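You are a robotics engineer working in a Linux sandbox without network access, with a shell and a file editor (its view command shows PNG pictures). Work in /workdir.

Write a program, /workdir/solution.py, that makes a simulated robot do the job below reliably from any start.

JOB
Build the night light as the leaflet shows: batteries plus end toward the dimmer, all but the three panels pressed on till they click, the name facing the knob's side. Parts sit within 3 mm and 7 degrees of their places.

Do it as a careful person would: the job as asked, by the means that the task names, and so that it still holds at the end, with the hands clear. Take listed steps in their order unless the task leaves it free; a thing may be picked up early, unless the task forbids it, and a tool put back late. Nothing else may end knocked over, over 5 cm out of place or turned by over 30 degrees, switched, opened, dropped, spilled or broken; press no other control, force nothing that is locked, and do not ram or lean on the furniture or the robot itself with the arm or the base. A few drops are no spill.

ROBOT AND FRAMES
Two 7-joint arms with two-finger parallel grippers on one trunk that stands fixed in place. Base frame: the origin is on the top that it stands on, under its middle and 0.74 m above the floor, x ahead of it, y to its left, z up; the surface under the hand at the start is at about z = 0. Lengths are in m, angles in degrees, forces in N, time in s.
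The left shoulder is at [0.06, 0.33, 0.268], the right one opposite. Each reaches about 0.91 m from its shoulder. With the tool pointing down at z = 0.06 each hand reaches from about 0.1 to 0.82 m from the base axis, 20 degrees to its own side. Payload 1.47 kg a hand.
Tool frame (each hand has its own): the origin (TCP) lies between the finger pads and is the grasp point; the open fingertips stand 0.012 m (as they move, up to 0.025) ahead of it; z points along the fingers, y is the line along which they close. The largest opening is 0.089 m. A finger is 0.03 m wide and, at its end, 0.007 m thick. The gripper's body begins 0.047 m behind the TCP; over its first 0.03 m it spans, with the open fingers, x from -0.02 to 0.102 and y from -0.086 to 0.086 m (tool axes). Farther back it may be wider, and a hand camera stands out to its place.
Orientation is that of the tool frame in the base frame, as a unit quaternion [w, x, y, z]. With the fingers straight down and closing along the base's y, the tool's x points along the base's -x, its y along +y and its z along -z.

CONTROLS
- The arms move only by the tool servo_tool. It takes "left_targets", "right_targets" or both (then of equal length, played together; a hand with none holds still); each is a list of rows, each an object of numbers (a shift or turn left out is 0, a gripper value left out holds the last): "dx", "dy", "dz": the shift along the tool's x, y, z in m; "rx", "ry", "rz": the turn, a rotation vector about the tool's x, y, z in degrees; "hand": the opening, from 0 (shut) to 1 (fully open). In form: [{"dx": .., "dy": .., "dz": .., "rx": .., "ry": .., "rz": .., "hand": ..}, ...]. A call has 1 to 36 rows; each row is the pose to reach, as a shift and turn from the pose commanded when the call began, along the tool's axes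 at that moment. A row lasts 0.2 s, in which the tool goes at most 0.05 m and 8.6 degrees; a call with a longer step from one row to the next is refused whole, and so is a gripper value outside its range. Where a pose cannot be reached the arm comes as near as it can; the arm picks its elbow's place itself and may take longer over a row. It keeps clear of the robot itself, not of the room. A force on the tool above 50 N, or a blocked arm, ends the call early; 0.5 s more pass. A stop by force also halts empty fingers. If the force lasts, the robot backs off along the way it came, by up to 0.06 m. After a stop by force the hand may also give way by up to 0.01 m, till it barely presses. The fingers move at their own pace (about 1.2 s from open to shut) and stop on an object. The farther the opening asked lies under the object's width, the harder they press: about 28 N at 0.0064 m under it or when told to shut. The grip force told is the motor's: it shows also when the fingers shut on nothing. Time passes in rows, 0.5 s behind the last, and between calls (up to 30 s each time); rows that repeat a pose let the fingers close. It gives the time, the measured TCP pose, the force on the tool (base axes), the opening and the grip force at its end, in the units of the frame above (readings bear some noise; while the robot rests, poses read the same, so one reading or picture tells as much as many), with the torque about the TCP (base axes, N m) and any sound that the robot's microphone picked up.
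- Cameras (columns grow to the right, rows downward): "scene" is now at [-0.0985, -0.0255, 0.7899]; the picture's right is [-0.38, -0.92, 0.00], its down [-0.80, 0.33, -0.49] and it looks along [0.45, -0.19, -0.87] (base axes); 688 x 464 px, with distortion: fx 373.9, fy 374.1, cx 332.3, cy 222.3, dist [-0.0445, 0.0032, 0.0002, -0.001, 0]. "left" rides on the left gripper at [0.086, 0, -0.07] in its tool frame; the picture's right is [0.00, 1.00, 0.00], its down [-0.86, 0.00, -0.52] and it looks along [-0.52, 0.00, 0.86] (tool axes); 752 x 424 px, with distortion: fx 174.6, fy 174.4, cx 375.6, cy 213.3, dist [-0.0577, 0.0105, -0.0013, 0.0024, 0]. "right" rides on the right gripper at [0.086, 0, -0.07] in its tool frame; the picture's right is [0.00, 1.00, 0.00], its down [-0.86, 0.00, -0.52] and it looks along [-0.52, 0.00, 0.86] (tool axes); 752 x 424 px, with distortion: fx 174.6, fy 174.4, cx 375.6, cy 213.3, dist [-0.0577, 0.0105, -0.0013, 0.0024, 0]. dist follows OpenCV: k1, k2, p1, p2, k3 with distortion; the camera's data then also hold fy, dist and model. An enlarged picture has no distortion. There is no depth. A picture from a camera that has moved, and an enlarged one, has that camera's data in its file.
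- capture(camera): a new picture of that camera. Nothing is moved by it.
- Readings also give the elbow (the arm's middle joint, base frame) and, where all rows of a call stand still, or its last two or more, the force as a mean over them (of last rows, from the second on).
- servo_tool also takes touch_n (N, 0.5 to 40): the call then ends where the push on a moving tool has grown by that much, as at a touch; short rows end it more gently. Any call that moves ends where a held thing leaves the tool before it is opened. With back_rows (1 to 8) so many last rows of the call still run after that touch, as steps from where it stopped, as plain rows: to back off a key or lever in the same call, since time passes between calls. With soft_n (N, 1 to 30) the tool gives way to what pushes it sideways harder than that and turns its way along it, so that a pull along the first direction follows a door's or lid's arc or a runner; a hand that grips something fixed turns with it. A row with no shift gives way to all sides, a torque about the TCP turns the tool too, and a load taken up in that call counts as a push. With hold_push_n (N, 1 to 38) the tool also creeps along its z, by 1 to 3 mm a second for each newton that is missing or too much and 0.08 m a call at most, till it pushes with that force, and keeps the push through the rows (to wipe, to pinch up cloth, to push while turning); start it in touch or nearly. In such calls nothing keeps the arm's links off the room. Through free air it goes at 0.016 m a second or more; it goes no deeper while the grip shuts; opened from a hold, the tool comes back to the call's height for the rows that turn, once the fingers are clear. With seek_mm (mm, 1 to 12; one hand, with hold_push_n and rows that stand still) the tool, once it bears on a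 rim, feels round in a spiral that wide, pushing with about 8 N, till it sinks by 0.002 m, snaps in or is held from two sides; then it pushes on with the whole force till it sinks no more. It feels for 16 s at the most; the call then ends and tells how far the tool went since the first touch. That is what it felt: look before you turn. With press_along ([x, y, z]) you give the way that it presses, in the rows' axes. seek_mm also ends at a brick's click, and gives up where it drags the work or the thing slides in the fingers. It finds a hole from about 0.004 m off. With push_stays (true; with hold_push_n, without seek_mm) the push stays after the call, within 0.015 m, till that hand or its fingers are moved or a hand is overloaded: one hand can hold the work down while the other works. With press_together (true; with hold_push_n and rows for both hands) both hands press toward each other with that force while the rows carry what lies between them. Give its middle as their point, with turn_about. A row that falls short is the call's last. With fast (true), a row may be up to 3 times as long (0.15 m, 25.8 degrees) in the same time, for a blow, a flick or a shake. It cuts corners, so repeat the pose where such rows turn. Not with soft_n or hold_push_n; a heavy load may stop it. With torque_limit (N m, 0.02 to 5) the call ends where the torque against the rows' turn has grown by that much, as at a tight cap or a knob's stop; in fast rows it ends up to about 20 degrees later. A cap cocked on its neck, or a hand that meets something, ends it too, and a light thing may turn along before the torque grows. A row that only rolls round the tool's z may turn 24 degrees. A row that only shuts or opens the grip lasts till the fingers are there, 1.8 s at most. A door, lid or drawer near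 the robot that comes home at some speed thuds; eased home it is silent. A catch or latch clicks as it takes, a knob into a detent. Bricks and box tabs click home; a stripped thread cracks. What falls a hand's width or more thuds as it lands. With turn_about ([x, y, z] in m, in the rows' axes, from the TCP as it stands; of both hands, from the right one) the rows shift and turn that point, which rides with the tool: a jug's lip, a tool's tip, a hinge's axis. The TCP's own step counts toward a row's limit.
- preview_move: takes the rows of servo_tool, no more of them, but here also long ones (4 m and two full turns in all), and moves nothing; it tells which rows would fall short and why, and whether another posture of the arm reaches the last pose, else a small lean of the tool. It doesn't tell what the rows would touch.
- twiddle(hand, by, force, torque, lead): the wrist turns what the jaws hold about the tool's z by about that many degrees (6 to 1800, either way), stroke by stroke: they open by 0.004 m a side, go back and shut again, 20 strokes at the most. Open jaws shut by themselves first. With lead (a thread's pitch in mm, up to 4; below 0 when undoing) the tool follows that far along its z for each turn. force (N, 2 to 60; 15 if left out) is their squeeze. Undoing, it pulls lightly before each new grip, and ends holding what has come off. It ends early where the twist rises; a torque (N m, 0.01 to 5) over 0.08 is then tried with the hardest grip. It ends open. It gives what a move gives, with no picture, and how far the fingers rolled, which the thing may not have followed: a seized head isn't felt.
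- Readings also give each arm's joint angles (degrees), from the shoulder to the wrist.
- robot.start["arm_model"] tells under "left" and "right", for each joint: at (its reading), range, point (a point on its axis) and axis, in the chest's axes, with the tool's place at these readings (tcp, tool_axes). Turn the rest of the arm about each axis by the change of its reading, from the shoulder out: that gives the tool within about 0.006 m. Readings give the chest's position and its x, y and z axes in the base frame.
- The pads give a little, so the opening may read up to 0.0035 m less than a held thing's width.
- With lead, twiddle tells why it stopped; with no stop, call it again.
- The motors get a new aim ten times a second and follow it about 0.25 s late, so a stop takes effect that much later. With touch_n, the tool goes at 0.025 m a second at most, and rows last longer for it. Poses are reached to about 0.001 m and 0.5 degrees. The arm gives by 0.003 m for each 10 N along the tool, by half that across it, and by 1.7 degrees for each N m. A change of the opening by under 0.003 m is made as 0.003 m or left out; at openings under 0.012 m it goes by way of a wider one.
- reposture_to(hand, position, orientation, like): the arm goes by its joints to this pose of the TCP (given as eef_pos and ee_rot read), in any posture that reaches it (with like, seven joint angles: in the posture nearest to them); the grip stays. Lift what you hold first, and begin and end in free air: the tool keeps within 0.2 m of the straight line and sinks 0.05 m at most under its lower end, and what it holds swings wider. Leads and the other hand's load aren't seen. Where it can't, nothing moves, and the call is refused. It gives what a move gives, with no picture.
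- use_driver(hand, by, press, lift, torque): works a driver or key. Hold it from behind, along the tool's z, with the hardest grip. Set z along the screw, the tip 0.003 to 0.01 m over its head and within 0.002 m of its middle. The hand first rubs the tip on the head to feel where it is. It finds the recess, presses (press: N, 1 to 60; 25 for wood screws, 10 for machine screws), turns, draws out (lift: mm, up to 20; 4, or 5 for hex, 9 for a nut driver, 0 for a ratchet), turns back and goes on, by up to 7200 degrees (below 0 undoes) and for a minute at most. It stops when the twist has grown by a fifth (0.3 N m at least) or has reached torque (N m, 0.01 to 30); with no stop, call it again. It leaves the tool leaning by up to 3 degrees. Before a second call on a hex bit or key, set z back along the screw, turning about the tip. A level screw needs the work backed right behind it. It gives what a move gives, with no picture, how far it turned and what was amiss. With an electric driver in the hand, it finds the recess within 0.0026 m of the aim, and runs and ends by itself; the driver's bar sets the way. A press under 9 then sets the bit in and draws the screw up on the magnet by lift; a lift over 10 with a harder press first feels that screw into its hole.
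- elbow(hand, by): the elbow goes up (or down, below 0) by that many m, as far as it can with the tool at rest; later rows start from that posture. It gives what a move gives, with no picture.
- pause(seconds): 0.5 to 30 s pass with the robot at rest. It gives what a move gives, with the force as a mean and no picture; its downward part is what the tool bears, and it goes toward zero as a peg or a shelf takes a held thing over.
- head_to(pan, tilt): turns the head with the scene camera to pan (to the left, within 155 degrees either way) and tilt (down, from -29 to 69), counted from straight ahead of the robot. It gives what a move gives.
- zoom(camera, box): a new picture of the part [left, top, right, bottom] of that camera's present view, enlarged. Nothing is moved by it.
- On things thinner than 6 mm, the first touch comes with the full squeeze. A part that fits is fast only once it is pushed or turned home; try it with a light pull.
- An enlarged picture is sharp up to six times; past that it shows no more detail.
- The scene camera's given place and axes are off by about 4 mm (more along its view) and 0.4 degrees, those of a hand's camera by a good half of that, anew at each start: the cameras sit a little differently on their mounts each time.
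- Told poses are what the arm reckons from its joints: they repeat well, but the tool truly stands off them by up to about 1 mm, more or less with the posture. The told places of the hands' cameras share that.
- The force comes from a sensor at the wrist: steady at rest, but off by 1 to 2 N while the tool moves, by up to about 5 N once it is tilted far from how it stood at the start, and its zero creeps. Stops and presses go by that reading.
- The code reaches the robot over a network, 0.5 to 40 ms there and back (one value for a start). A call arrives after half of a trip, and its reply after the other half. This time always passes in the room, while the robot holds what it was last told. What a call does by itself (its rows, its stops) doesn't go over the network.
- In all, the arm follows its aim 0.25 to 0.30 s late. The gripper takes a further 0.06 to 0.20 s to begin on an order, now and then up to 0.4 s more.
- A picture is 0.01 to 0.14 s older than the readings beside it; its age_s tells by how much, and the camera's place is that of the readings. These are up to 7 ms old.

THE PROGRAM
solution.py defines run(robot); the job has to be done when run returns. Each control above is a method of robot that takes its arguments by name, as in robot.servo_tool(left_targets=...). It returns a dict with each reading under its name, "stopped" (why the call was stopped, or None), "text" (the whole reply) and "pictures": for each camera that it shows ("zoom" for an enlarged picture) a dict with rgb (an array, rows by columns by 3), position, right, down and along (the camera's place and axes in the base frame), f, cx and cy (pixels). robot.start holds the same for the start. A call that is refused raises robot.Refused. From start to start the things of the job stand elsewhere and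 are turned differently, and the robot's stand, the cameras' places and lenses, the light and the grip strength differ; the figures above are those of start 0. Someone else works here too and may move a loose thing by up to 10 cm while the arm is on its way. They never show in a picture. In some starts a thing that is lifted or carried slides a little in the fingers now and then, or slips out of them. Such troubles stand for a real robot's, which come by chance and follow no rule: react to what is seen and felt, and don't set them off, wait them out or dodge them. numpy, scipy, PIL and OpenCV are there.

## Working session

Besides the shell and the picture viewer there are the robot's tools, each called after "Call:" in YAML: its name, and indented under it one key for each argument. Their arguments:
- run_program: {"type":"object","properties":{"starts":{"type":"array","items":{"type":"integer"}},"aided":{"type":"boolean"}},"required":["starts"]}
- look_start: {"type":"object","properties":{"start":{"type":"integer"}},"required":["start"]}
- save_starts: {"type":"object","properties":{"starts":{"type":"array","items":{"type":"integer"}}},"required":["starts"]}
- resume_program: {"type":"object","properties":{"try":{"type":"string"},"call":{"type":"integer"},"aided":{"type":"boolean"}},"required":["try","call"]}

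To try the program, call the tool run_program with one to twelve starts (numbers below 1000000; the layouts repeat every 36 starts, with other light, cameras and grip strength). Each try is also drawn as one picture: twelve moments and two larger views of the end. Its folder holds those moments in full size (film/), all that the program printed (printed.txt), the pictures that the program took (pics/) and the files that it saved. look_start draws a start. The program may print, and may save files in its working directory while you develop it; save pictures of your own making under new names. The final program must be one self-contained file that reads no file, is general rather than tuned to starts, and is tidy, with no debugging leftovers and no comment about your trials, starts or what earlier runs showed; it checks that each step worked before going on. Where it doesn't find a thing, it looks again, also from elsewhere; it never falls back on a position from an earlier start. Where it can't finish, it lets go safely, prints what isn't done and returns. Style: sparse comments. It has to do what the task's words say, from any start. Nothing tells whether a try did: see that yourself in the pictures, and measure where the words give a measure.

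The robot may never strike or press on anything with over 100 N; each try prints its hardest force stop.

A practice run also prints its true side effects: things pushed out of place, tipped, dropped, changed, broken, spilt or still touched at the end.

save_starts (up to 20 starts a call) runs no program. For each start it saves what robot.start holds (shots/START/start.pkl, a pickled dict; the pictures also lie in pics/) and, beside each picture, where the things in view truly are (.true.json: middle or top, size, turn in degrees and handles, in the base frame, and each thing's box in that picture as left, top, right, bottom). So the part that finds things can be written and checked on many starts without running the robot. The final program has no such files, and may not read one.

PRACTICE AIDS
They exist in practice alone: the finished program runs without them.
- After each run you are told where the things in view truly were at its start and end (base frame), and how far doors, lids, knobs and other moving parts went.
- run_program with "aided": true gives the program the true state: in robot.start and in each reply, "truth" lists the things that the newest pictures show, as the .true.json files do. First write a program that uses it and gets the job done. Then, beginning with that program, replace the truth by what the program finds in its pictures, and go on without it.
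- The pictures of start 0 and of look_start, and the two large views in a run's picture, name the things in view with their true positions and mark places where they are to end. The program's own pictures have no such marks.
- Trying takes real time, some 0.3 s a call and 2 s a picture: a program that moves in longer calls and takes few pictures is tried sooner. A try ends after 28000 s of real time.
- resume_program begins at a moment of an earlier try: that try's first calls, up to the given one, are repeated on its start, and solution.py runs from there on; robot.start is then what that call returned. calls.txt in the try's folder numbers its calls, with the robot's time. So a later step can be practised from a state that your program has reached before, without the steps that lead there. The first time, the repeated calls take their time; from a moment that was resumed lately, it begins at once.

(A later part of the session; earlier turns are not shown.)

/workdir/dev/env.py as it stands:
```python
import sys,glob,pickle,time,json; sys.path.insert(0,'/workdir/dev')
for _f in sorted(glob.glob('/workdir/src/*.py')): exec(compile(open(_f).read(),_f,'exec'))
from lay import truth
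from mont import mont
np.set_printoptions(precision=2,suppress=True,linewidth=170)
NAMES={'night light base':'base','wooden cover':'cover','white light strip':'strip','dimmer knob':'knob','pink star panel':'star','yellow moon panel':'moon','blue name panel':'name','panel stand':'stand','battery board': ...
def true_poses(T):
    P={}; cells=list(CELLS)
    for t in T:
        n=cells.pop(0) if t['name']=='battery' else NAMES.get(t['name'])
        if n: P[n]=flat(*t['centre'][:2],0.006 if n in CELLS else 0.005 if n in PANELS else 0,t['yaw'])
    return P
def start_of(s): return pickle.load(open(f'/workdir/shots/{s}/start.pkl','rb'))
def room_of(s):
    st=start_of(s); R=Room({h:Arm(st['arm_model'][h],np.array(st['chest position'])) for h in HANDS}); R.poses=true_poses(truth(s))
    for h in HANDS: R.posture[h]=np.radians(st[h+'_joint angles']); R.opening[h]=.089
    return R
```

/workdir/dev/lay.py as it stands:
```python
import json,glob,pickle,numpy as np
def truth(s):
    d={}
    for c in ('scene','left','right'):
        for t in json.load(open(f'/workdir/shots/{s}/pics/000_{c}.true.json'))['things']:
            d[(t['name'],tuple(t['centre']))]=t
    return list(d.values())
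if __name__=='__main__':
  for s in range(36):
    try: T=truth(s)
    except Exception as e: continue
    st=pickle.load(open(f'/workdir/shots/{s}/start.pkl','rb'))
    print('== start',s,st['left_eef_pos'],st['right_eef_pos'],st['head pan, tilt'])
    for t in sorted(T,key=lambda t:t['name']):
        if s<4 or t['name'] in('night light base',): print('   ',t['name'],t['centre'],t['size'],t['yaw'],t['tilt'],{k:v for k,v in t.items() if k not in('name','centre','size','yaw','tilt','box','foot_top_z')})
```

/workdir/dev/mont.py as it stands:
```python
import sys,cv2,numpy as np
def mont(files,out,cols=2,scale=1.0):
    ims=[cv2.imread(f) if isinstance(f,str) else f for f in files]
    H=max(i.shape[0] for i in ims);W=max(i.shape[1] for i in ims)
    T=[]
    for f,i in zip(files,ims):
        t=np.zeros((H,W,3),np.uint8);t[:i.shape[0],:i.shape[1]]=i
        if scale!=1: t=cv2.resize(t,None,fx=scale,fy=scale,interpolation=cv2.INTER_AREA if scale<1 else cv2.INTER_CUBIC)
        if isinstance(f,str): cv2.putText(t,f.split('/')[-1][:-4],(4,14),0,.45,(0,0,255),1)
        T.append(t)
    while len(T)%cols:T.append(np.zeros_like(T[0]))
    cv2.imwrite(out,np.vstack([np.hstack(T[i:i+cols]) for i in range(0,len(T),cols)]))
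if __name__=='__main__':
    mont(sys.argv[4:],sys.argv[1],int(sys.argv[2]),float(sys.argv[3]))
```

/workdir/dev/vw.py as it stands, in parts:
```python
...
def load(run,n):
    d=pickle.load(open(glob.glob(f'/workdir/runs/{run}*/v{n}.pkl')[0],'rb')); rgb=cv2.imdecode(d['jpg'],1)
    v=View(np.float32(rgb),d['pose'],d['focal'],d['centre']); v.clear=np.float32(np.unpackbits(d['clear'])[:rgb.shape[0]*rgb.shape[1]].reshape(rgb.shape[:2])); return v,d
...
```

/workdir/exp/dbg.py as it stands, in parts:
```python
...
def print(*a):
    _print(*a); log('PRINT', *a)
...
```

```bash
cd /workdir; cat src/j_finder.py src/d_parts.py exp/dbg.py
```

```text
# ---------------------------------------------------------------- keeping track of the things

class Lost(Trouble):
    def __init__(self, name):
        super().__init__(f"the {name} is not where it was")
        self.name = name


def area_round(pose, reach):
    return pose[0, 3] - reach, pose[0, 3] + reach, pose[1, 3] - reach, pose[1, 3] + reach


def levelled(pose, z=None):
    return flat(*pose[:2, 3], pose[2, 3] if z is None else z, yaw_of(pose))


def turned_round(name, pose):
    middle = np.mean([point for _, point, weight in MARKS[name] if weight > 0], 0)
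    return pose @ flat(2 * middle[0], 0, 0, 180)


def colours_on(views, pose, points):
    return np.vstack([view.colours_at(apply(pose, np.array(points) * MM)) for view in views])


def shows_print(views, pose):
    """Whether the side of the name panel that these views see bears the name."""
    blue = colours_on(views, pose @ UPRIGHT, on_face(itertools.product(range(-26, 27), range(24, 56))))[:, 2]
    return len(blue) < 300 or np.percentile(blue, 8) < 0.72 * np.percentile(blue, 75)


def plus_sign(views, pose):
    """How red the reddest spots are where a battery in this pose has its plus signs."""
    points = [(x, y, 7 + z) for x in np.arange(12, 23.1, 0.5) for y, z in circle(0, 0, 7, 25, 10, 160)]
    red, green, blue = colours_on(views, pose, points).T
    redness = np.minimum(red - green, red - 2 * green + blue) / (red + green + blue + 30)
    return np.percentile(redness, 93) if len(redness) > 100 else 0.05


class Finder:
    GOOD = 0.68

    def __init__(self, eyes):
        self.eyes, self.body, self.room = eyes, eyes.body, eyes.room

    def riders(self, name):
        return [rider for rider in self.room.built if rider != name] if name == self.room.anchor else []

    def fit(self, views, name, guess, freedom, reaches):
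        solids = SOLIDS[name] + [solid.moved(inv(SEATS[name]) @ SEATS[rider], edges=False)
                                 for rider in self.riders(name) for solid in SOLIDS[rider]]
        return fit_pose(views, solids, guess, freedom, reaches, self.around(guess, [name, *self.riders(name)]))

    def around(self, pose, without):
        """The solids and poses of the other things nearby, held or not."""
        poses = dict(self.room.poses)
        poses.update({load[0]: self.body.tool[hand] @ load[1] for hand, load in self.room.load.items() if load})
        return [(SOLIDS[name], at) for name, at in poses.items()
                if name not in without and np.linalg.norm(at[:3, 3] - pose[:3, 3]) < 0.3]

    def height_of(self, name):
        if name in self.room.built:
            return SEATS[name][2, 3]
        return 6 * MM if name in CELLS else 5 * MM if name in PANELS else 0.0

    def recognise(self, views, name, area, yaws=range(0, 360, 5), last=None):
        """The pose in which the thing best fits these views, or None."""
        height, options = self.height_of(name), []
        twin = [pose for n, pose in self.room.poses.items() if n != name and SOLIDS[n] is SOLIDS[name]]
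        starts = [guess for merit, guess in candidates(views, name, area, frame(height * UP), yaws, 8 if name == "knob" else 4)
                  if merit > 0.25]
        starts += [turned_round(name, start) for start in starts if name in ("base", "cover", *CELLS)]
        # The length of a long thing tells how far off it is, which the scene camera needs.
        freedom = spread((6, 6, 4 if BULK[name][0][1][0] > 0.04 else 0.05), (0.1, 0.1, 8))
        for start in starts + ([] if last is None else [last]):
            fit = self.fit(views, name, start, freedom, (8, 5, 3, 1.5, 1))
            if name in CELLS and plus_sign(views, fit.pose) < plus_sign(views, turned_round(name, fit.pose)):
                fit = self.fit(views, name, turned_round(name, fit.pose), freedom, (3, 1.5, 1))
            taken = any(gap_between(fit.pose, pose)[0] < 0.018 for pose in twin)
            if fit.score > self.GOOD and fit.count >= 12 and not taken:
                options.append((fit.score * fit.count ** 0.1, fit.pose, fit))
        best = best_of(options)
        log('   recognise', name, len(starts), sorted({f'{o[2].score:.2f}/{o[2].count}' for o in options})[::-1], name in CELLS and best and [round(float(plus_sign(views, p)), 2) for p in (best[1], turned_round(name, best[1]))] or '', level=2)
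        return best and levelled(best[1], height)

    def facing(self, views, name, pose):
        """A panel's pose with its printed side toward -y; only the name tells its sides apart."""
        if name not in PANELS:
            return pose
        if name in self.room.poses and abs(self.room.poses[name][:3, 1] @ pose[:3, 1]) > 0.9:
            right = self.room.poses[name][:3, 1] @ pose[:3, 1] > 0
        else:
            right = (apply(inv(pose), views[0].eye)[1] < 0) == (name != "name" or shows_print(views, pose))
        return pose if right else pose @ flat(0, 0, 0, 180)

    def take_stock(self, views, names):
        """Notes those of the things that these views show, and returns the rest."""
        def hide(name):
            for view in views:
                view.hide_solids(SOLIDS[name], self.room.poses[name])

        hide("leaflet")
        missing = []
        for name in names:
            if name == "knob":
                for known in self.room.poses:
                    hide(known)
            pose = None
            if name in PANELS and "stand" in self.room.poses:
                pose = self.recognise(views, name, area_round(self.room.poses["stand"], 0.14), [yaw_of(self.room.poses["stand"])])
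            pose = self.recognise(views, name, WORK_AREA) if pose is None else pose
            if pose is None:
                missing.append(name)
            else:
                self.room.note(name, self.facing(views, name, pose))
                report('stock', self, name)
        return missing

    def spot(self, hand, name):
        """Finds the thing under the hand, and returns the view. If it has moved far, notes where to and raises."""
        last = self.room.poses[name]
        for reach, yaws in ((0.02, yaw_of(last) + np.arange(-8, 9, 4)), (0.13, range(0, 360, 5))):
            view = self.eyes.zoom_on(hand, corners_of(name, last, np.array([reach, reach, 0.005])))
            pose = self.recognise([view], name, area_round(last, reach + 0.005), yaws, last)
            if pose is not None:
                pose = min(twins(name, self.facing([view], name, pose)), key=lambda twin: gap_between(twin, last)[1])
                pose = levelled(pose, self.height_of(name)) if name != "knob" else flat(*pose[:3, 3], yaw_of(last))
                self.room.note(name, pose)
                report('spot', self, name)
                shift, spin = gap_between(last, pose)
                if shift > 0.025 or spin > 10:
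                    raise Trouble(f"the {name} has moved")
                return view
        raise Lost(name)

    def measure(self, views, name, freedom, reaches=(4, 2.5, 1.5, 0.8)):
        fit = self.fit(views, name, self.room.poses[name], freedom, reaches)
        log('   measure', name, round(fit.score, 2), fit.count, untwist(inv(self.room.poses[name]) @ fit.pose) * [1e3, 1e3, 1e3, 57.3, 57.3, 57.3])
        if fit.score < self.GOOD or fit.count < 12:
            raise Trouble(f"the {name} is not seen well from near")
        return fit.pose

    def measure_lying(self, views, name):
        """Notes where a loose thing lies from two views, which also tell if it lies at another height."""
        spin = 0.01 if name == "knob" else 3
        pose = self.measure(views, name, spread((4, 4, 4), (0.3, 0.3, spin)), (6, 4, 2, 1))
        if abs(pose[2, 3] - self.height_of(name)) < 2.5 * MM:
            self.room.note(name, levelled(pose, self.height_of(name)))
            pose = self.measure(views, name, spread((2, 2, 0.1), (0.3, 0.3, spin)), (2, 1))
        self.room.note(name, levelled(pose))

    def measure_load(self, hand, view=None):
        """Finds how the part lies between the fingers."""
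        (name, load), tool = self.room.load[hand], self.body.tool[hand]
        freedom, reaches = ((1.5, 0.2, 0.7), (0.3, 1.5, 0.3)), (3, 1.5, 0.8)
        if view is None:
            view = self.eyes.zoom_on(hand, corners_of(name, tool @ load, 0.008))
            freedom, reaches = ((3, 0.25, 1), (0.4, 3, 0.4)), (8, 5, 3, 1.5, 0.8)
        solids = [solid.moved(load, solid.kind != KIND["hole"]) for solid in SOLIDS[name]]
        fit = fit_pose([view], solids, tool, spread(*freedom), reaches, self.around(tool, [name]))
        log('   load', name, round(fit.score, 2), fit.count, untwist(inv(tool) @ fit.pose) * [1e3, 1e3, 1e3, 57.3, 57.3, 57.3])
        if fit.score > 0.5 and fit.count >= 8:
            self.room.load[hand] = name, inv(tool) @ fit.pose @ load
        report('load', self, name, hand)


# ---------------------------------------------------------------- the things of the job
# Each has its origin under its middle. On the base x points to the dimmer and -y to the knob's side.

CELL_PLACES, CELL_ROW, SLOT_ROW, DIMMER = (-60.1, 1.95), -11, 13, (68, -11)
SLOTS = {"moon": (-64, 27.4), "name": (0, 51.4), "star": (64, 19.4)}
CELLS, PANELS = ("first battery", "second battery"), ("star", "name", "moon")
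LYING = frame((0, 0, 7 * MM), turn("y", 90))
UPRIGHT = frame(rotation=turn("x", 90))
SHEET = frame((0, -95 * MM, 2 * MM), turn("x", 62))


def base_solids():
    solids = [block("black", 0, 0, 196, 58, 2.1, 6.45, pitch=3), block("black", 0, 0, 186, 48, 6, 12.65, edges=False)]
    for x in (-60, 60):
        solids += [post("skip", x, SLOT_ROW, 2.3, 12, 22.5, 12, edges=False)]
    for x in CELL_PLACES:
        for kind, dx in (("steel", -27.72), ("brass", 27.72)):
            solids += [block(kind, x + dx, CELL_ROW, 1.6, 9.6, 26.1, 26.4, pitch=1.5),
                       block("skip", x + dx, CELL_ROW, 1.7, 9.7, 12, 26.1, edges=False)]
        for dx, length, width in ((-9.53, 3, 0.9), (9.53, 3.3, 0.9), (9.53, 0.9, 3.3)):
            solids += [block("print", x + dx, CELL_ROW, length, width, 12.65, 12.7, pitch=1)]
        solids += [block("black", x + dx, CELL_ROW + dy, 6, 3, 12, 25, edges=False)
                   for dx in (-17.5, 17.5) for dy in (-8.9, 8.9)]
    return solids + [post("black", *DIMMER, 7.9, 12, 24.25, edges=False), post("steel", *DIMMER, 8.08, 24.25, 24.55),
                     post("skip", *DIMMER, 4.6, 24.55, 43.5, 12, edges=False),
                     post("skip", *DIMMER, 3.1, 43.5, 52, 12, edges=False)]


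def cell_solids():
    return [post("cell", 0, 0, 7, -24.4, 10.25, 32, place=LYING), post("white", 0, 0, 7, 10.25, 24.4, 32, place=LYING),
            post("skip", 0, 0, 2.5, 24.4, 25.7, 8, place=LYING, edges=False)]


def strip_solids():
    return [block("white", 0, 0, 156, 14, 0, 13.2)] + [
        block("led", 14 * i, 0, 4.35, 4.35, 13.2, 13.6, pitch=1.5) for i in range(-5, 6)]


def cover_solids():
    return [block("wood", 0, 0, 196, 58, 0, 36, pitch=3), post("hole", *DIMMER, 5.6, 36, 36.02)] + [
        block("hole", x, SLOT_ROW, length, 5, 36, 36.02, pitch=1.5) for x, length in SLOTS.values()]


def knob_solids():
    return [post("black", 0, 0, 10.6, 0, 8), post("steel", 0, 0, 10.5, 8, 17)]


def panel_solids(kind, slot, outlines):
    tab = rectangle(0.7 - slot / 2, slot / 2 - 0.7, 0, 12)
    return [Solid(kind, outline, -2, 2, UPRIGHT) for outline in [tab, *outlines]]


def star_outlines():
    inner, outer = circle(0, 56, 11.85, 5, 54), circle(0, 56, 24.7, 5, 90)
    return [[(-13, 12), (13, 12), (7, 39), (-7, 39)], [(-7, 39), (7, 39), (7, 50), (-7, 50)], inner] + [
        [inner[i], outer[i], inner[(i + 1) % 5]] for i in range(5)]


SOLIDS = {
    "base": base_solids(), **dict.fromkeys(CELLS, cell_solids()), "strip": strip_solids(),
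    "cover": cover_solids(), "knob": knob_solids(),
    "star": panel_solids("pink", SLOTS["star"][1], star_outlines()),
    "name": panel_solids("sky", SLOTS["name"][1], [[(-35.7, 12), (35.7, 12), *circle(0, 74.2, 35.7, 19, 0, 180)]]),
    "moon": panel_solids("yellow", SLOTS["moon"][1], [[(-17, 12), (17, 12), (8.5, 38), (-8.5, 38)], circle(0, 59.1, 22.85, 32)]),
    "stand": [block("wood", 0, 0, 260, 50, 0, 16.5, pitch=4)],
    "board": [block("wood", 0, 0, 90, 100, 0, 6, pitch=4)],
    "leaflet": [block("skip", 0, 148.5, 420, 297, -2, 0, place=SHEET, edges=False)],
}


def finger_solids(opening):
    """The pad, core and outer step of both fingers in the tool frame; the links behind them are skipped."""
    half, tip = opening / 2 / MM, tip_lead(opening) / MM
    pieces = (("black", -14.5, 13.26, 0, 2.3, -35.6, -0.9), ("black", -13.5, 15.7, 2.2, 7.02, -37, -1.9),
              ("black", -8, 7.63, 6, 13.98, -37, -10.9), ("skip", -19, 19, 4, 45, -70, -35),
              ("skip", -19, 19, -4, 5, -70, -34))
    return [Solid(kind, rectangle(x0, x1, *sorted((side * (half + y0), side * (half + y1)))), tip + z0, tip + z1,
                  pitch=1.5, edges=kind != "skip") for side in (-1, 1) for kind, x0, x1, y0, y1, z0, z1 in pieces]


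def hand_solids(opening):
    """Generous shapes of what a hand's camera sees of the hand."""
    half, tip = opening / 2 / MM, tip_lead(opening) / MM
    pieces = ((-16, 16.5, -0.3, 8, tip - 39, tip), (-9, 9, 0, 15, tip - 39, tip - 9.5),
              (-20, 20, 2, 23, tip - 50, tip - 29), (-20, 20, -half / 2 + 2, 52, -70, tip - 47))
    return [block("skip", 0, 0, 46, 130, -80, -43, edges=False)] + [
        Solid("skip", rectangle(x0, x1, *sorted((side * (half + y0), side * (half + y1)))), z0, z1, edges=False)
        for side in (-1, 1) for x0, x1, y0, y1, z0, z1 in pieces]


def box(length, width, z0, z1, x=0, y=0, place=np.eye(4)):
    """A box given in mm, as the pose of its middle and its half sizes."""
    return place @ frame(np.array([x, y, (z0 + z1) / 2]) * MM), np.array([length, width, z1 - z0]) / 2 * MM


# The leaflet's second box stands for its prop and for the wall behind it.
BULK = {
    "base": [box(196, 58, 0, 27), box(9, 9, 0, 52, *DIMMER)], **dict.fromkeys(CELLS, [box(51, 14, 0, 14)]),
    "strip": [box(156, 14, 0, 14)], "cover": [box(196, 58, 0, 36)], "knob": [box(21, 21, 0, 17)],
    "star": [box(48, 4, 0, 81)], "name": [box(72, 4, 0, 110)], "moon": [box(46, 4, 0, 82)],
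    "stand": [box(260, 50, 0, 17)], "board": [box(90, 100, 0, 6)],
    "leaflet": [box(420, 297, -40, 0, y=148.5, place=SHEET), box(2400, 400, 0, 2000, y=285)],
}


def seat(x, y, z):
    return frame(np.array([x, y, z]) * MM)


SEATS = {
    "base": seat(0, 0, 0),
    **{name: seat(x, CELL_ROW, 17) for name, x in zip(CELLS, CELL_PLACES)},
    "strip": seat(0, SLOT_ROW, 17.2), "cover": seat(0, 0, 8), "knob": seat(*DIMMER, 45),
    **{name: seat(SLOTS[name][0], SLOT_ROW, 32) for name in PANELS},
}


import pickle, time
np.set_printoptions(precision=2, suppress=True, linewidth=170)
LEVEL = 2
LOG = open('log.txt', 'w'); _print = print
def print(*a):
    _print(*a); log('PRINT', *a)
NAMES={'night light base':'base','wooden cover':'cover','white light strip':'strip','dimmer knob':'knob','pink star panel':'star','yellow moon panel':'moon','blue name panel':'name','panel stand':'stand','battery board':'board','leaflet':'leaflet'}
DBG = dict(calls=0, truth={}, pics=0, t=0)
def log(*a, level=1):
    if level <= LEVEL: _print(f"[{DBG['calls']}/{DBG['pics']}]", *a, flush=True, file=LOG)
_call = Body.call
def call(self, control, **kw):
    DBG['calls'] += 1
    r = _call(self, control, **kw)
    if r.get('heard'): log('HEARD', r['heard'])
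    if r.get('stopped'): log('STOPPED', r['stopped'][:110], level=1)
    if control in ('zoom', 'capture'):
        DBG['pics'] += 1
        if 'truth' in r: DBG['truth'] = r['truth']
    return r
Body.call = call
_view = Eyes.view
def view(self, camera, picture, fingers=False):
    v = _view(self, camera, picture, fingers)
    pickle.dump(dict(jpg=cv2.imencode('.png', np.uint8(v.rgb))[1], pose=v.pose, focal=v.focal, centre=v.centre, clear=np.packbits(v.clear > .5), camera=camera, tool=dict(self.body.tool), poses=dict(self.room.poses), load=dict(self.room.load), built=list(self.room.built), opening=dict(self.room.opening), truth=DBG['truth']), open(f"v{DBG['pics']}.pkl", 'wb'))
    return v
Eyes.view = view
HALF = {'base': 0, 'cover': 18, 'strip': 6.8, 'knob': 8.5, 'star': 41, 'moon': 41, 'name': 55, **dict.fromkeys(CELLS, 7), 'stand': 8.5, 'board': 4.5}
def report(tag, who, name, hand=None):
    room, body = who.room, who.body
    pose = body.tool[hand] @ room.load[hand][1] if hand else room.poses[name]
    T = [t for t in DBG['truth'] if NAMES.get(t['name'], CELLS[0] if t['name'] == 'battery' else None) == (CELLS[0] if name in CELLS else name)]
    line = f'  {tag} {name} {np.round(pose[:3, 3] * 1e3, 1)} {yaw_of(pose):.1f}'
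    if T and tag not in ('aimed', 'released'):
        mid = apply(pose, [0, 0, HALF[name] * MM]); t = min(T, key=lambda t: np.linalg.norm(t['centre'] - mid))
        line += f" err {np.round((mid - t['centre']) @ levelled(pose)[:3, :3] * 1e3, 1)[:2 if name == 'base' else 3]} {wrap(yaw_of(pose) - t['yaw']):.1f} tilt {t.get('tilt')}"
    log(line, level=1 if T or tag == 'stock' else 2)
def finish(job):
    log('done', job.done)
```

View /workdir/runs/018_start1/film.png

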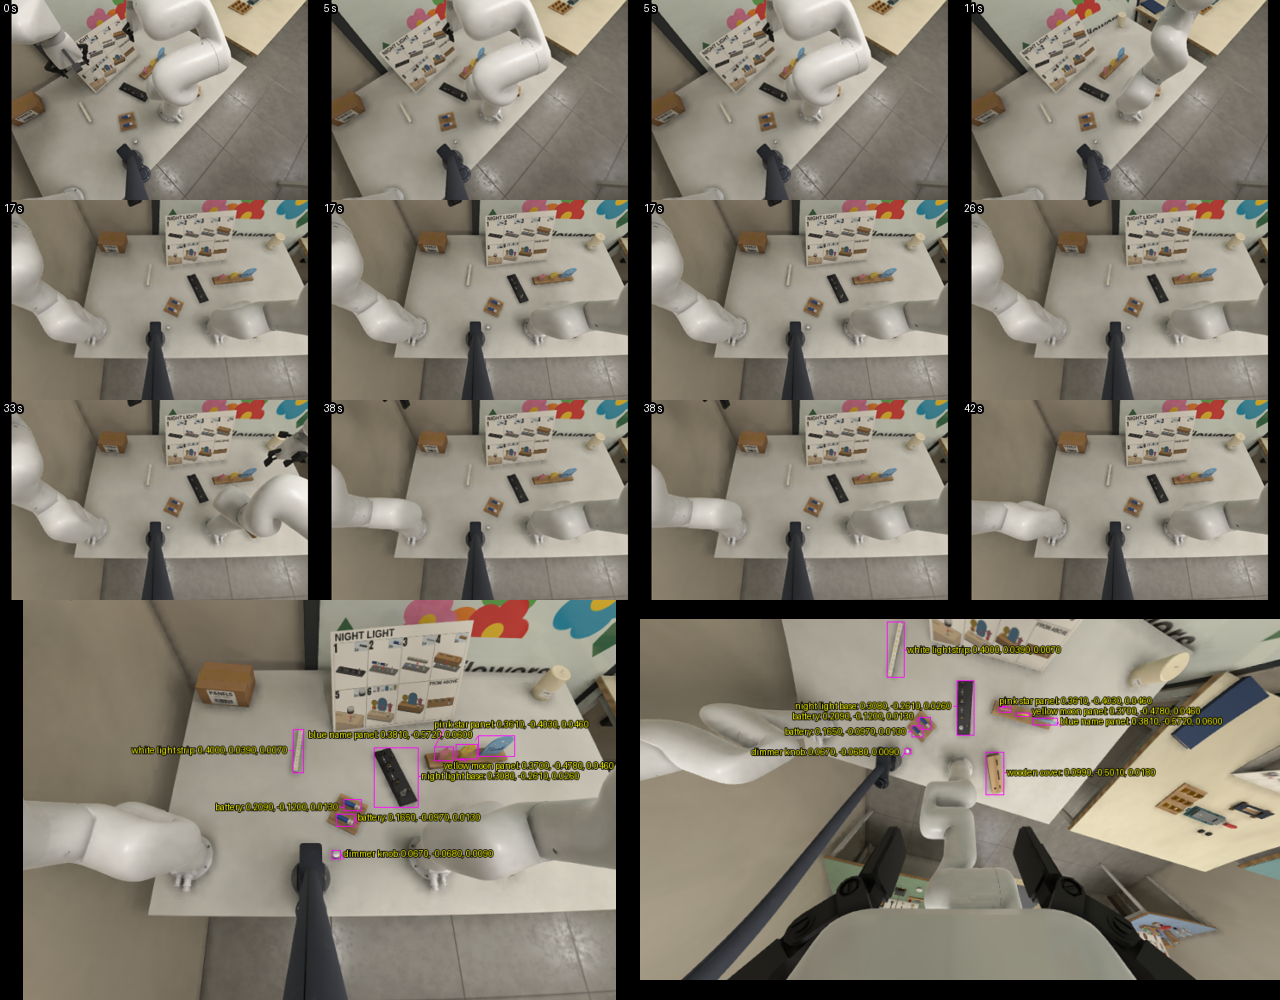

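```bash
cd /workdir; cat runs/018_start1/log.txt | cut -c1-200; tail -22 runs/018_start1/calls.txt | cut -c1-260; cat runs/018_start1/printed.txt | cut -c1-300 | tail; cat dev/vw.py; cat src/c_arms.py
```

```text
[20/9]    recognise base 8 ['0.93/478'] 
[20/9]   stock base [ 306.4 -263.9    0. ] -161.8 err [2.4 2.3] 0.2 tilt 0
[20/9]    recognise stand 4 ['0.73/119'] 
[20/9]   stock stand [ 369.4 -500.3    0. ] 96.9
[20/9]    recognise board 4 ['1.00/96'] 
[20/9]   stock board [ 182.9 -110.9    0. ] 63.0
[20/9]    recognise cover 8 [] 
[20/9]    recognise strip 4 ['1.00/132', '0.82/108', '0.75/108'] 
[20/9]   stock strip [395.3  36.3   0. ] 174.0 err [ 4.4  3.2 -0.2] -0.0 tilt 0
[20/9]    recognise star 3 ['0.87/74'] 
[20/9]   stock star [ 351.8 -400.1    5. ] -82.9 err [-4.  -8.7  0. ] 0.1 tilt 0
[20/9]    recognise name 4 ['0.95/108'] 
[20/9]   stock name [ 371.6 -566.3    5. ] -82.4 err [-6.9 -8.6  0. ] 0.6 tilt 0
[20/9]    recognise moon 3 ['0.88/76', '0.87/75'] 
[20/9]   stock moon [ 360.5 -473.4    5. ] -81.6 err [-5.9 -8.7  0. ] 1.4 tilt 0
[20/9]    recognise first battery 8 ['0.98/81', '0.96/80', '0.95/80'] [0.05, -0.0]
[20/9]   stock first battery [ 202.2 -121.2    6. ] -117.1 err [ 4.2 -5.5  0. ] -0.1 tilt 9
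[20/9]    recognise second battery 8 ['0.95/80'] [0.05, -0.01]
[20/9]   stock second battery [158.1 -98.7   6. ] -117.2 err [ 4.7 -5.3  0. ] -0.2 tilt 9
[20/9]    recognise knob 8 [] 
[26/10]    recognise cover 8 ['0.93/226'] 
[26/10]   stock cover [  96.  -499.1    0. ] -146.6 err [ 1.5 -3.3  0. ] 0.4 tilt 0
[26/10]    recognise knob 8 [] 
[31/10] STOPPED stopped (left hand): the force on the tool passed its limit at 120 N (the readings are from after the stop); t
[31/10] PRINT Stopped: stopped (left hand): the force on the tool passed its limit at 120 N (the readings are from after the stop); the commanded pose is now the measured one.
[32/10] done []
11 14.1 s reposture_to
12 15.6 s head_to
13 16.6 s pause
14 16.6 s capture
15 16.7 s zoom
16 16.8 s zoom
17 16.8 s zoom
18 16.9 s zoom
19 17.0 s zoom
20 17.0 s zoom
21 25.8 s servo_tool
22 26.6 s reposture_to
23 28.2 s reposture_to
24 29.7 s reposture_to
25 30.7 s pause
26 30.8 s zoom
27 33.2 s servo_tool
28 35.0 s reposture_to
29 36.5 s reposture_to
30 38.3 s reposture_to
31 39.6 s reposture_to
32 41.5 s reposture_to
Stopped: stopped (left hand): the force on the tool passed its limit at 120 N (the readings are from after the stop); the commanded pose is now the measured one.
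from env import *
def load(run,n):
    d=pickle.load(open(glob.glob(f'/workdir/runs/{run}*/v{n}.pkl')[0],'rb')); rgb=cv2.imdecode(d['jpg'],1)
    v=View(np.float32(rgb),d['pose'],d['focal'],d['centre']); v.clear=np.float32(np.unpackbits(d['clear'])[:rgb.shape[0]*rgb.shape[1]].reshape(rgb.shape[:2])); return v,d
class FB: pass
def finder_of(d):
    R=Room({}); R.poses=dict(d['poses']); R.load=dict(d['load']); R.built=list(d['built']); R.opening=d['opening']
    e=FB(); e.room=R; e.body=FB(); e.body.tool=d['tool']; return Finder(e)
def log(*a,level=1): print(*a)
def report(*a): pass
import env; env.log=log; env.report=report
def draw(v,d,wires=True):
    im=np.ascontiguousarray(np.uint8(v.rgb*(.6+.4*v.clear[...,None]))[:,:,::-1])
    if wires:
        G=dict(d['poses']); G.update({l[0]:d['tool'][h]@l[1] for h,l in d['load'].items() if l})
        for n,P in G.items():
            o=outline_in(v,SOLIDS[n],P,[(SOLIDS[m],Q) for m,Q in G.items() if m!=n]) if n!='leaflet' else None
            if o:
                for p in v.pixels(apply(P,o['point'])): cv2.circle(im,tuple(np.int32(p*8)),10,(0,255,0),-1,cv2.LINE_AA,3)
    return im
if __name__=='__main__':
    run,cols,sc=sys.argv[1],int(sys.argv[2]),float(sys.argv[3]); ims=[]
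    for n in sys.argv[4:]:
        im=draw(*load(run,n.rstrip('r')),not n.endswith('r')); cv2.putText(im,n,(5,22),0,.8,(0,0,255),2); ims.append(im)
    mont(ims,'/workdir/pics/m.png',cols,sc)


# ---------------------------------------------------------------- the arms' kinematics and bulk

HANDS = ("left", "right")
DOWN = np.diag([-1.0, 1.0, -1.0])
JOINT_REACH = np.array([0.5, 0.5, 0.35, 0.4, 0.25, 0.25, 0.1])


def pointing_down(xyz, yaw):
    """The tool pose whose camera looks toward yaw."""
    return frame(xyz, turn("z", yaw) @ DOWN)


def tip_lead(opening):
    """How far the fingertips stand ahead of the TCP."""
    return np.sqrt(0.055 ** 2 - (opening / 2 - 0.009) ** 2) - 0.0299


def chain(first, last=None, count=1):
    return np.linspace(first, first if last is None else last, count) * MM


def hand_balls(opening):
    """Balls (x, y, z, radius) in the tool frame that cover the hand behind its fingers."""
    half, back = opening / 2 / MM, (tip_lead(opening) - tip_lead(0.018)) / MM
    balls = [chain((86, 0, -72, 22)), chain((68, 0, -92, 12), (42, 0, -125, 12), 3),
             chain((-45, 0, -105, 27)), chain((0, 0, -105, 40), (0, 0, -145, 46), 2)]
    for side in (-1, 1):
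        balls += [chain((0, side * 27, -72, 28), (0, side * 24, -110, 34), 2),
                  chain((0, side * (half + 10), back - 26, 16), (0, side * (half + 27), back - 50, 16), 2),
                  chain((0, side * (half / 2 + 42), back / 2 - 80, 16))]
    return np.vstack(balls)


def finger_balls(opening):
    half, tip = opening / 2 / MM, tip_lead(opening) / MM
    pads = [(x, 3.5, z, 4 + z / 10) for x in (-10, 0, 10) for z in (4, 14, 26)] + [(0, 8, 17, 7), (0, 8, 28, 7)]
    return np.array([(x, side * (half + y), tip - z, radius) for x, y, z, radius in pads for side in (-1, 1)]) * MM


# By link, in mm from the shoulder of the upright left arm; the right arm is its mirror image.
ARM_BALLS = [
    (0, chain((0, 0, -245, 68), (0, 0, -140, 52), 3)),
    (1, chain((0, 15, -75, 54), (0, 40, 0, 54), 2)),
    (2, chain((0, -25, 0, 50))), (2, chain((0, -80, 0, 50), (0, -65, 110, 50), 3)),
    (2, chain((0, 0, 115, 50), (0, 0, 190, 50), 2)),
    (3, chain((10, -25, 245, 56))), (3, chain((52, -30, 293, 48), (52, 20, 293, 48), 2)),
    (4, chain((52, 72, 293, 48), (-20, 55, 380, 46), 3)),
    (4, chain((-20, 0, 380, 48), (-25, 0, 480, 46), 3)),
    (5, chain((-25, 50, 525, 36))), (5, chain((-25, 75, 580, 34), (-25, 65, 636, 42), 2)),
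    (6, chain((-25, -5, 636, 50))), (6, chain((-101, 0, 620, 46), (-101, 0, 700, 44), 2)),
]
MAST_BALLS = np.vstack([chain((-15, 0, 25, 52)), chain((50, 0, 100, 30), (-70, 0, 100, 36), 4),
                        chain((-25, 0, 140, 26), (-140, 0, 720, 26), 16), chain((-130, 0, 790, 80))])


def spun(axis, angles):
    """Rotation matrices about one axis, or one axis each, by angles in radians."""
    return Rotation.from_rotvec(axis * angles[:, None]).as_matrix()


class Arm:
    def __init__(self, model, chest):
        self.range = np.radians(model["range"])
        self.points, self.axes = np.add(model["point"], chest), unit(np.array(model["axis"]))
        upright = self.links(-np.radians([model["at"]]))[0]
        self.points = np.array([apply(T, p) for T, p in zip(upright, self.points)])
        self.axes = np.array([T[:3, :3] @ a for T, a in zip(upright, self.axes)])
        tool_axes = Rotation.from_matrix(np.transpose(model["tool_axes"])).as_matrix()
        self.tool = upright[7] @ frame(np.add(model["tcp"], chest), tool_axes)
        self.shoulder = self.points[1]
        self.ball_link = np.concatenate([[link] * len(balls) for link, balls in ARM_BALLS])
        balls = np.vstack([balls for _, balls in ARM_BALLS])
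        self.sense = np.sign(self.axes[0, 2])
        self.ball_centre, self.ball_radius = self.shoulder + balls[:, :3] * (1, -self.sense, 1), balls[:, 3]

    def links(self, q):
        """For postures q (n by 7, radians): how the eight links have moved from standing upright."""
        T = np.tile(np.eye(4), (len(q), 8, 1, 1))
        for i, (point, axis) in enumerate(zip(self.points, self.axes)):
            T[:, i + 1, :3, :3] = spun(axis, q[:, i])
            T[:, i + 1, :3, 3] = point - T[:, i + 1, :3, :3] @ point
            T[:, i + 1] = T[:, i] @ T[:, i + 1]
        return T

    def tool_at(self, q):
        return self.links(np.atleast_2d(q))[:, 7] @ self.tool

    def balls(self, q):
        T = self.links(np.atleast_2d(q))[:, self.ball_link]
        return np.einsum("nkij,kj->nki", T[..., :3, :3], self.ball_centre) + T[..., :3, 3]

    def postures(self, tool, rolls=np.radians(np.arange(-172, 173, 2.0))):
        """Every posture within the joints' ranges that has the tool there and its last joint at one of rolls."""
        shoulder, elbow, wrist, flange = self.points[[1, 3, 4, 6]]
        moved = tool @ inv(self.tool)
        link6 = moved[:3, :3] @ spun(self.axes[6], -rolls)
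        reach = apply(moved, flange) + link6 @ (wrist - flange) - shoulder
        upper, fore = elbow - shoulder, wrist - elbow
        lengths = np.linalg.norm(upper), np.linalg.norm(fore)
        cosine = (dots(reach, reach) - lengths[0] ** 2 - lengths[1] ** 2) / (2 * np.prod(lengths))
        bend = np.arccos(np.clip(cosine, -1, 1)) + np.arctan2(upper[0], upper[2]) - np.arctan2(fore[0], fore[2])
        link4 = spun(self.axes[3], bend)
        bent, line = unit(upper + link4 @ fore), unit(reach)
        swung = spun(unit(np.cross(bent, line)), np.arccos(np.clip(dots(bent, line), -1, 1)))
        a, b = swung @ link4 @ self.axes[4], link6 @ self.axes[5]
        fixed = dots(a, line) * dots(b, line)
        by_cos, by_sin = dots(a, b) - fixed, dots(np.cross(line, a), b)
        ratio = -fixed / np.maximum(np.hypot(by_cos, by_sin), 1e-9)
        real, sense, found = (np.abs(cosine) < 0.995) & (np.abs(ratio) <= 1), self.sense, []
        for side, lean in itertools.product((-1, 1), repeat=2):
            U = spun(line, np.arctan2(by_sin, by_cos) + side * np.arccos(np.clip(ratio, -1, 1))) @ swung
            W = np.swapaxes(U @ link4, 1, 2) @ link6
            found.append(np.c_[sense * np.arctan2(lean * U[:, 1, 2], lean * U[:, 0, 2]),
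                               lean * np.arccos(np.clip(U[:, 2, 2], -1, 1)),
                               sense * np.arctan2(lean * U[:, 2, 1], -lean * U[:, 2, 0]), bend,
                               sense * np.arctan2(-W[:, 0, 1], W[:, 1, 1]),
                               np.arctan2(-W[:, 2, 0], W[:, 2, 2]), rolls][real])
        q = np.vstack(found)
        return q[np.all((q > self.range[:, 0] + 0.03) & (q < self.range[:, 1] - 0.03), 1)]
```

```bash
cd /workdir; ls runs/015_start0 | head -20; ls runs/015_start0/pics | head; ls shots | head -50 | tr '\n' ' '; cat dev/env.py; cat dev/t6.py
```

```text
calls.txt
film
film.png
fing_left.pkl
fing_right.pkl
pics
printed.txt
solution.py
tiles.pkl
000_left.json
000_left.png
000_right.json
000_right.png
000_scene.json
000_scene.png
010_scene.json
010_scene.png
011_zoom.json
011_zoom.png
0 1 10 11 12 13 14 15 16 17 18 19 2 20 21 22 23 24 25 26 27 28 29 3 30 31 32 33 34 35 4 5 6 7 8 9 import sys,glob,pickle,time,json; sys.path.insert(0,'/workdir/dev')
for _f in sorted(glob.glob('/workdir/src/*.py')): exec(compile(open(_f).read(),_f,'exec'))
from lay import truth
from mont import mont
np.set_printoptions(precision=2,suppress=True,linewidth=170)
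NAMES={'night light base':'base','wooden cover':'cover','white light strip':'strip','dimmer knob':'knob','pink star panel':'star','yellow moon panel':'moon','blue name panel':'name','panel stand':'stand','battery board':'board','leaflet':'leaflet'}
def true_poses(T):
    P={}; cells=list(CELLS)
    for t in T:
        n=cells.pop(0) if t['name']=='battery' else NAMES.get(t['name'])
        if n: P[n]=flat(*t['centre'][:2],0.006 if n in CELLS else 0.005 if n in PANELS else 0,t['yaw'])
    return P
def start_of(s): return pickle.load(open(f'/workdir/shots/{s}/start.pkl','rb'))
def room_of(s):
    st=start_of(s); R=Room({h:Arm(st['arm_model'][h],np.array(st['chest position'])) for h in HANDS}); R.poses=true_poses(truth(s))
    for h in HANDS: R.posture[h]=np.radians(st[h+'_joint angles']); R.opening[h]=.089
    return R
from env import *
def tiles(s,run='015'):
    V=[]
    for rgb,pose,f,c,clear in pickle.load(open(f'/workdir/runs/{run}_start{s}/tiles.pkl','rb')):
        v=View(np.float32(rgb),pose,f,c); v.clear=np.float32(clear/255); V.append(v)
    return V
if __name__=='__main__':
    ext={}
    for s in range(36):
        for n,P in true_poses(truth(s)).items():
            if n!='leaflet': ext.setdefault(n,[]).append(corners_of(n,P))
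    for n,c in ext.items(): c=np.vstack(c); print(n,c.min(0)[:2],c.max(0)[:2])
    V=tiles(10)
    mont([np.uint8(v.rgb*(.45+.55*v.clear[...,None]))[:,:,::-1] for v in V[::-1]],'/workdir/pics/m.png',3,.75)
    print([round(v.focal) for v in V])
```

```bash
cd /workdir; cat > dev/t8.py <<'E'
from env import *
ims=[]
for s in range(12):
    im=cv2.imread(f'/workdir/runs/015_start{s}/pics/010_scene.png')
    if im is None: im=cv2.imread(sorted(glob.glob(f'/workdir/runs/015_start{s}/pics/*_scene.png'))[-1])
    cv2.putText(im,str(s),(5,32),0,1.2,(0,0,255),2); ims.append(im)
mont(ims,'/workdir/pics/m.png',3,.75)
E
cd dev; python3 t8.py; cat ../runs/015_start0/pics/010_scene.json; python3 -c "
import json,glob
d=json.load(open(glob.glob('/workdir/shots/1/pics/*scene.true.json')[0]));print(d)"
```

```text
{"position": [-0.1001, -0.0, 0.7838], "right": [-0.0013, -1.0, 0.0], "down": [-0.9138, 0.0012, -0.4061], "along": [0.4061, -0.0005, -0.9138], "f": 373.9, "cx": 332.3, "cy": 222.3, "fy": 374.1, "dist": [-0.0445, 0.0032, 0.0002, -0.001, 0], "model": "radial", "age_s": 0.037}{'time_s': 0.0, 'things': [{'name': 'night light base', 'centre': [0.308, -0.261, 0.026], 'size': [0.196, 0.058, 0.052], 'yaw': -162.0, 'tilt': 0, 'foot_top_z': [0.0, 0.052], 'box': [249, 190, 317, 237]}, {'name': 'yellow moon panel', 'centre': [0.37, -0.478, 0.046], 'size': [0.046, 0.004, 0.082], 'yaw': -83.0, 'tilt': 0, 'foot_top_z': [0.005, 0.087], 'box': [321, 136, 332, 158]}, {'name': 'blue name panel', 'centre': [0.381, -0.572, 0.06], 'size': [0.072, 0.004, 0.11], 'yaw': -83.0, 'tilt': 0, 'foot_top_z': [0.005, 0.115], 'box': [339, 109, 356, 143]}, {'name': 'pink star panel', 'centre': [0.361, -0.403, 0.046], 'size': [0.048, 0.004, 0.081], 'yaw': -83.0, 'tilt': 0, 'foot_top_z': [0.005, 0.086], 'box': [303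, 153, 315, 173]}, {'name': 'battery', 'centre': [0.165, -0.097, 0.013], 'size': [0.049, 0.014, 0.015], 'yaw': -117.0, 'tilt': 9, 'foot_top_z': [0.005, 0.021], 'box': [259, 284, 281, 295]}, {'name': 'battery', 'centre': [0.209, -0.12, 0.013], 'size': [0.049, 0.014, 0.015], 'yaw': -117.0, 'tilt': 9, 'foot_top_z': [0.005, 0.021], 'box': [255, 265, 276, 275]}, {'name': 'white light strip', 'centre': [0.4, 0.039, 0.007], 'size': [0.156, 0.014, 0.014], 'yaw': 174.0, 'tilt': 0, 'foot_top_z': [0.0, 0.014], 'box': [156, 236, 189, 286]}, {'name': 'wooden cover', 'centre': [0.099, -0.501, 0.018], 'size': [0.196, 0.058, 0.036], 'yaw': -147.0, 'tilt': 0, 'foot_top_z': [0.0, 0.036], 'box': [430, 199, 440, 225]}, {'name': 'dimmer knob', 'centre': [0.067, -0.068, 0.009], 'size': [0.022, 0.022, 0.017], 'yaw': -136.0, 'tilt': 0, 'foot_top_z': [0.0, 0.017], 'box': [282, 323, 292, 334]}, {'name': 'panel stand', 'centre': [0.372, -0.498, 0.009], 'size': [0.26, 0.05, 0.017], 'yaw': -83.0, 'tilt': 0, 'foot_top_z': [0.0, 0.017], 'box': [296, 125, 361, 186]}, {'name': 'leaflet', 'centre': [0.593, -0.27, 0.133], 'size': [0.42, 0.193, 0.265], 'yaw': -82.0, 'tilt': 0, 'foot_top_z': [0.0, 0.265], 'box': [135, 31, 296, 217]}, {'name': 'battery board', 'centre': [0.186, -0.108, 0.005], 'size': [0.09, 0.1, 0.009], 'yaw': -117.0, 'tilt': 0, 'foot_top_z': [0.0, 0.009], 'box': [247, 258, 291, 306]}]}[ WARN:0@0.490] global loadsave.cpp:275 findDecoder imread_('/workdir/runs/015_start5/pics/010_scene.png'): can't open/read file: check file path/integrity
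[ WARN:0@0.524] global loadsave.cpp:275 findDecoder imread_('/workdir/runs/015_start8/pics/010_scene.png'): can't open/read file: check file path/integrity
[ WARN:0@0.536] global loadsave.cpp:275 findDecoder imread_('/workdir/runs/015_start9/pics/010_scene.png'): can't open/read file: check file path/integrity
```

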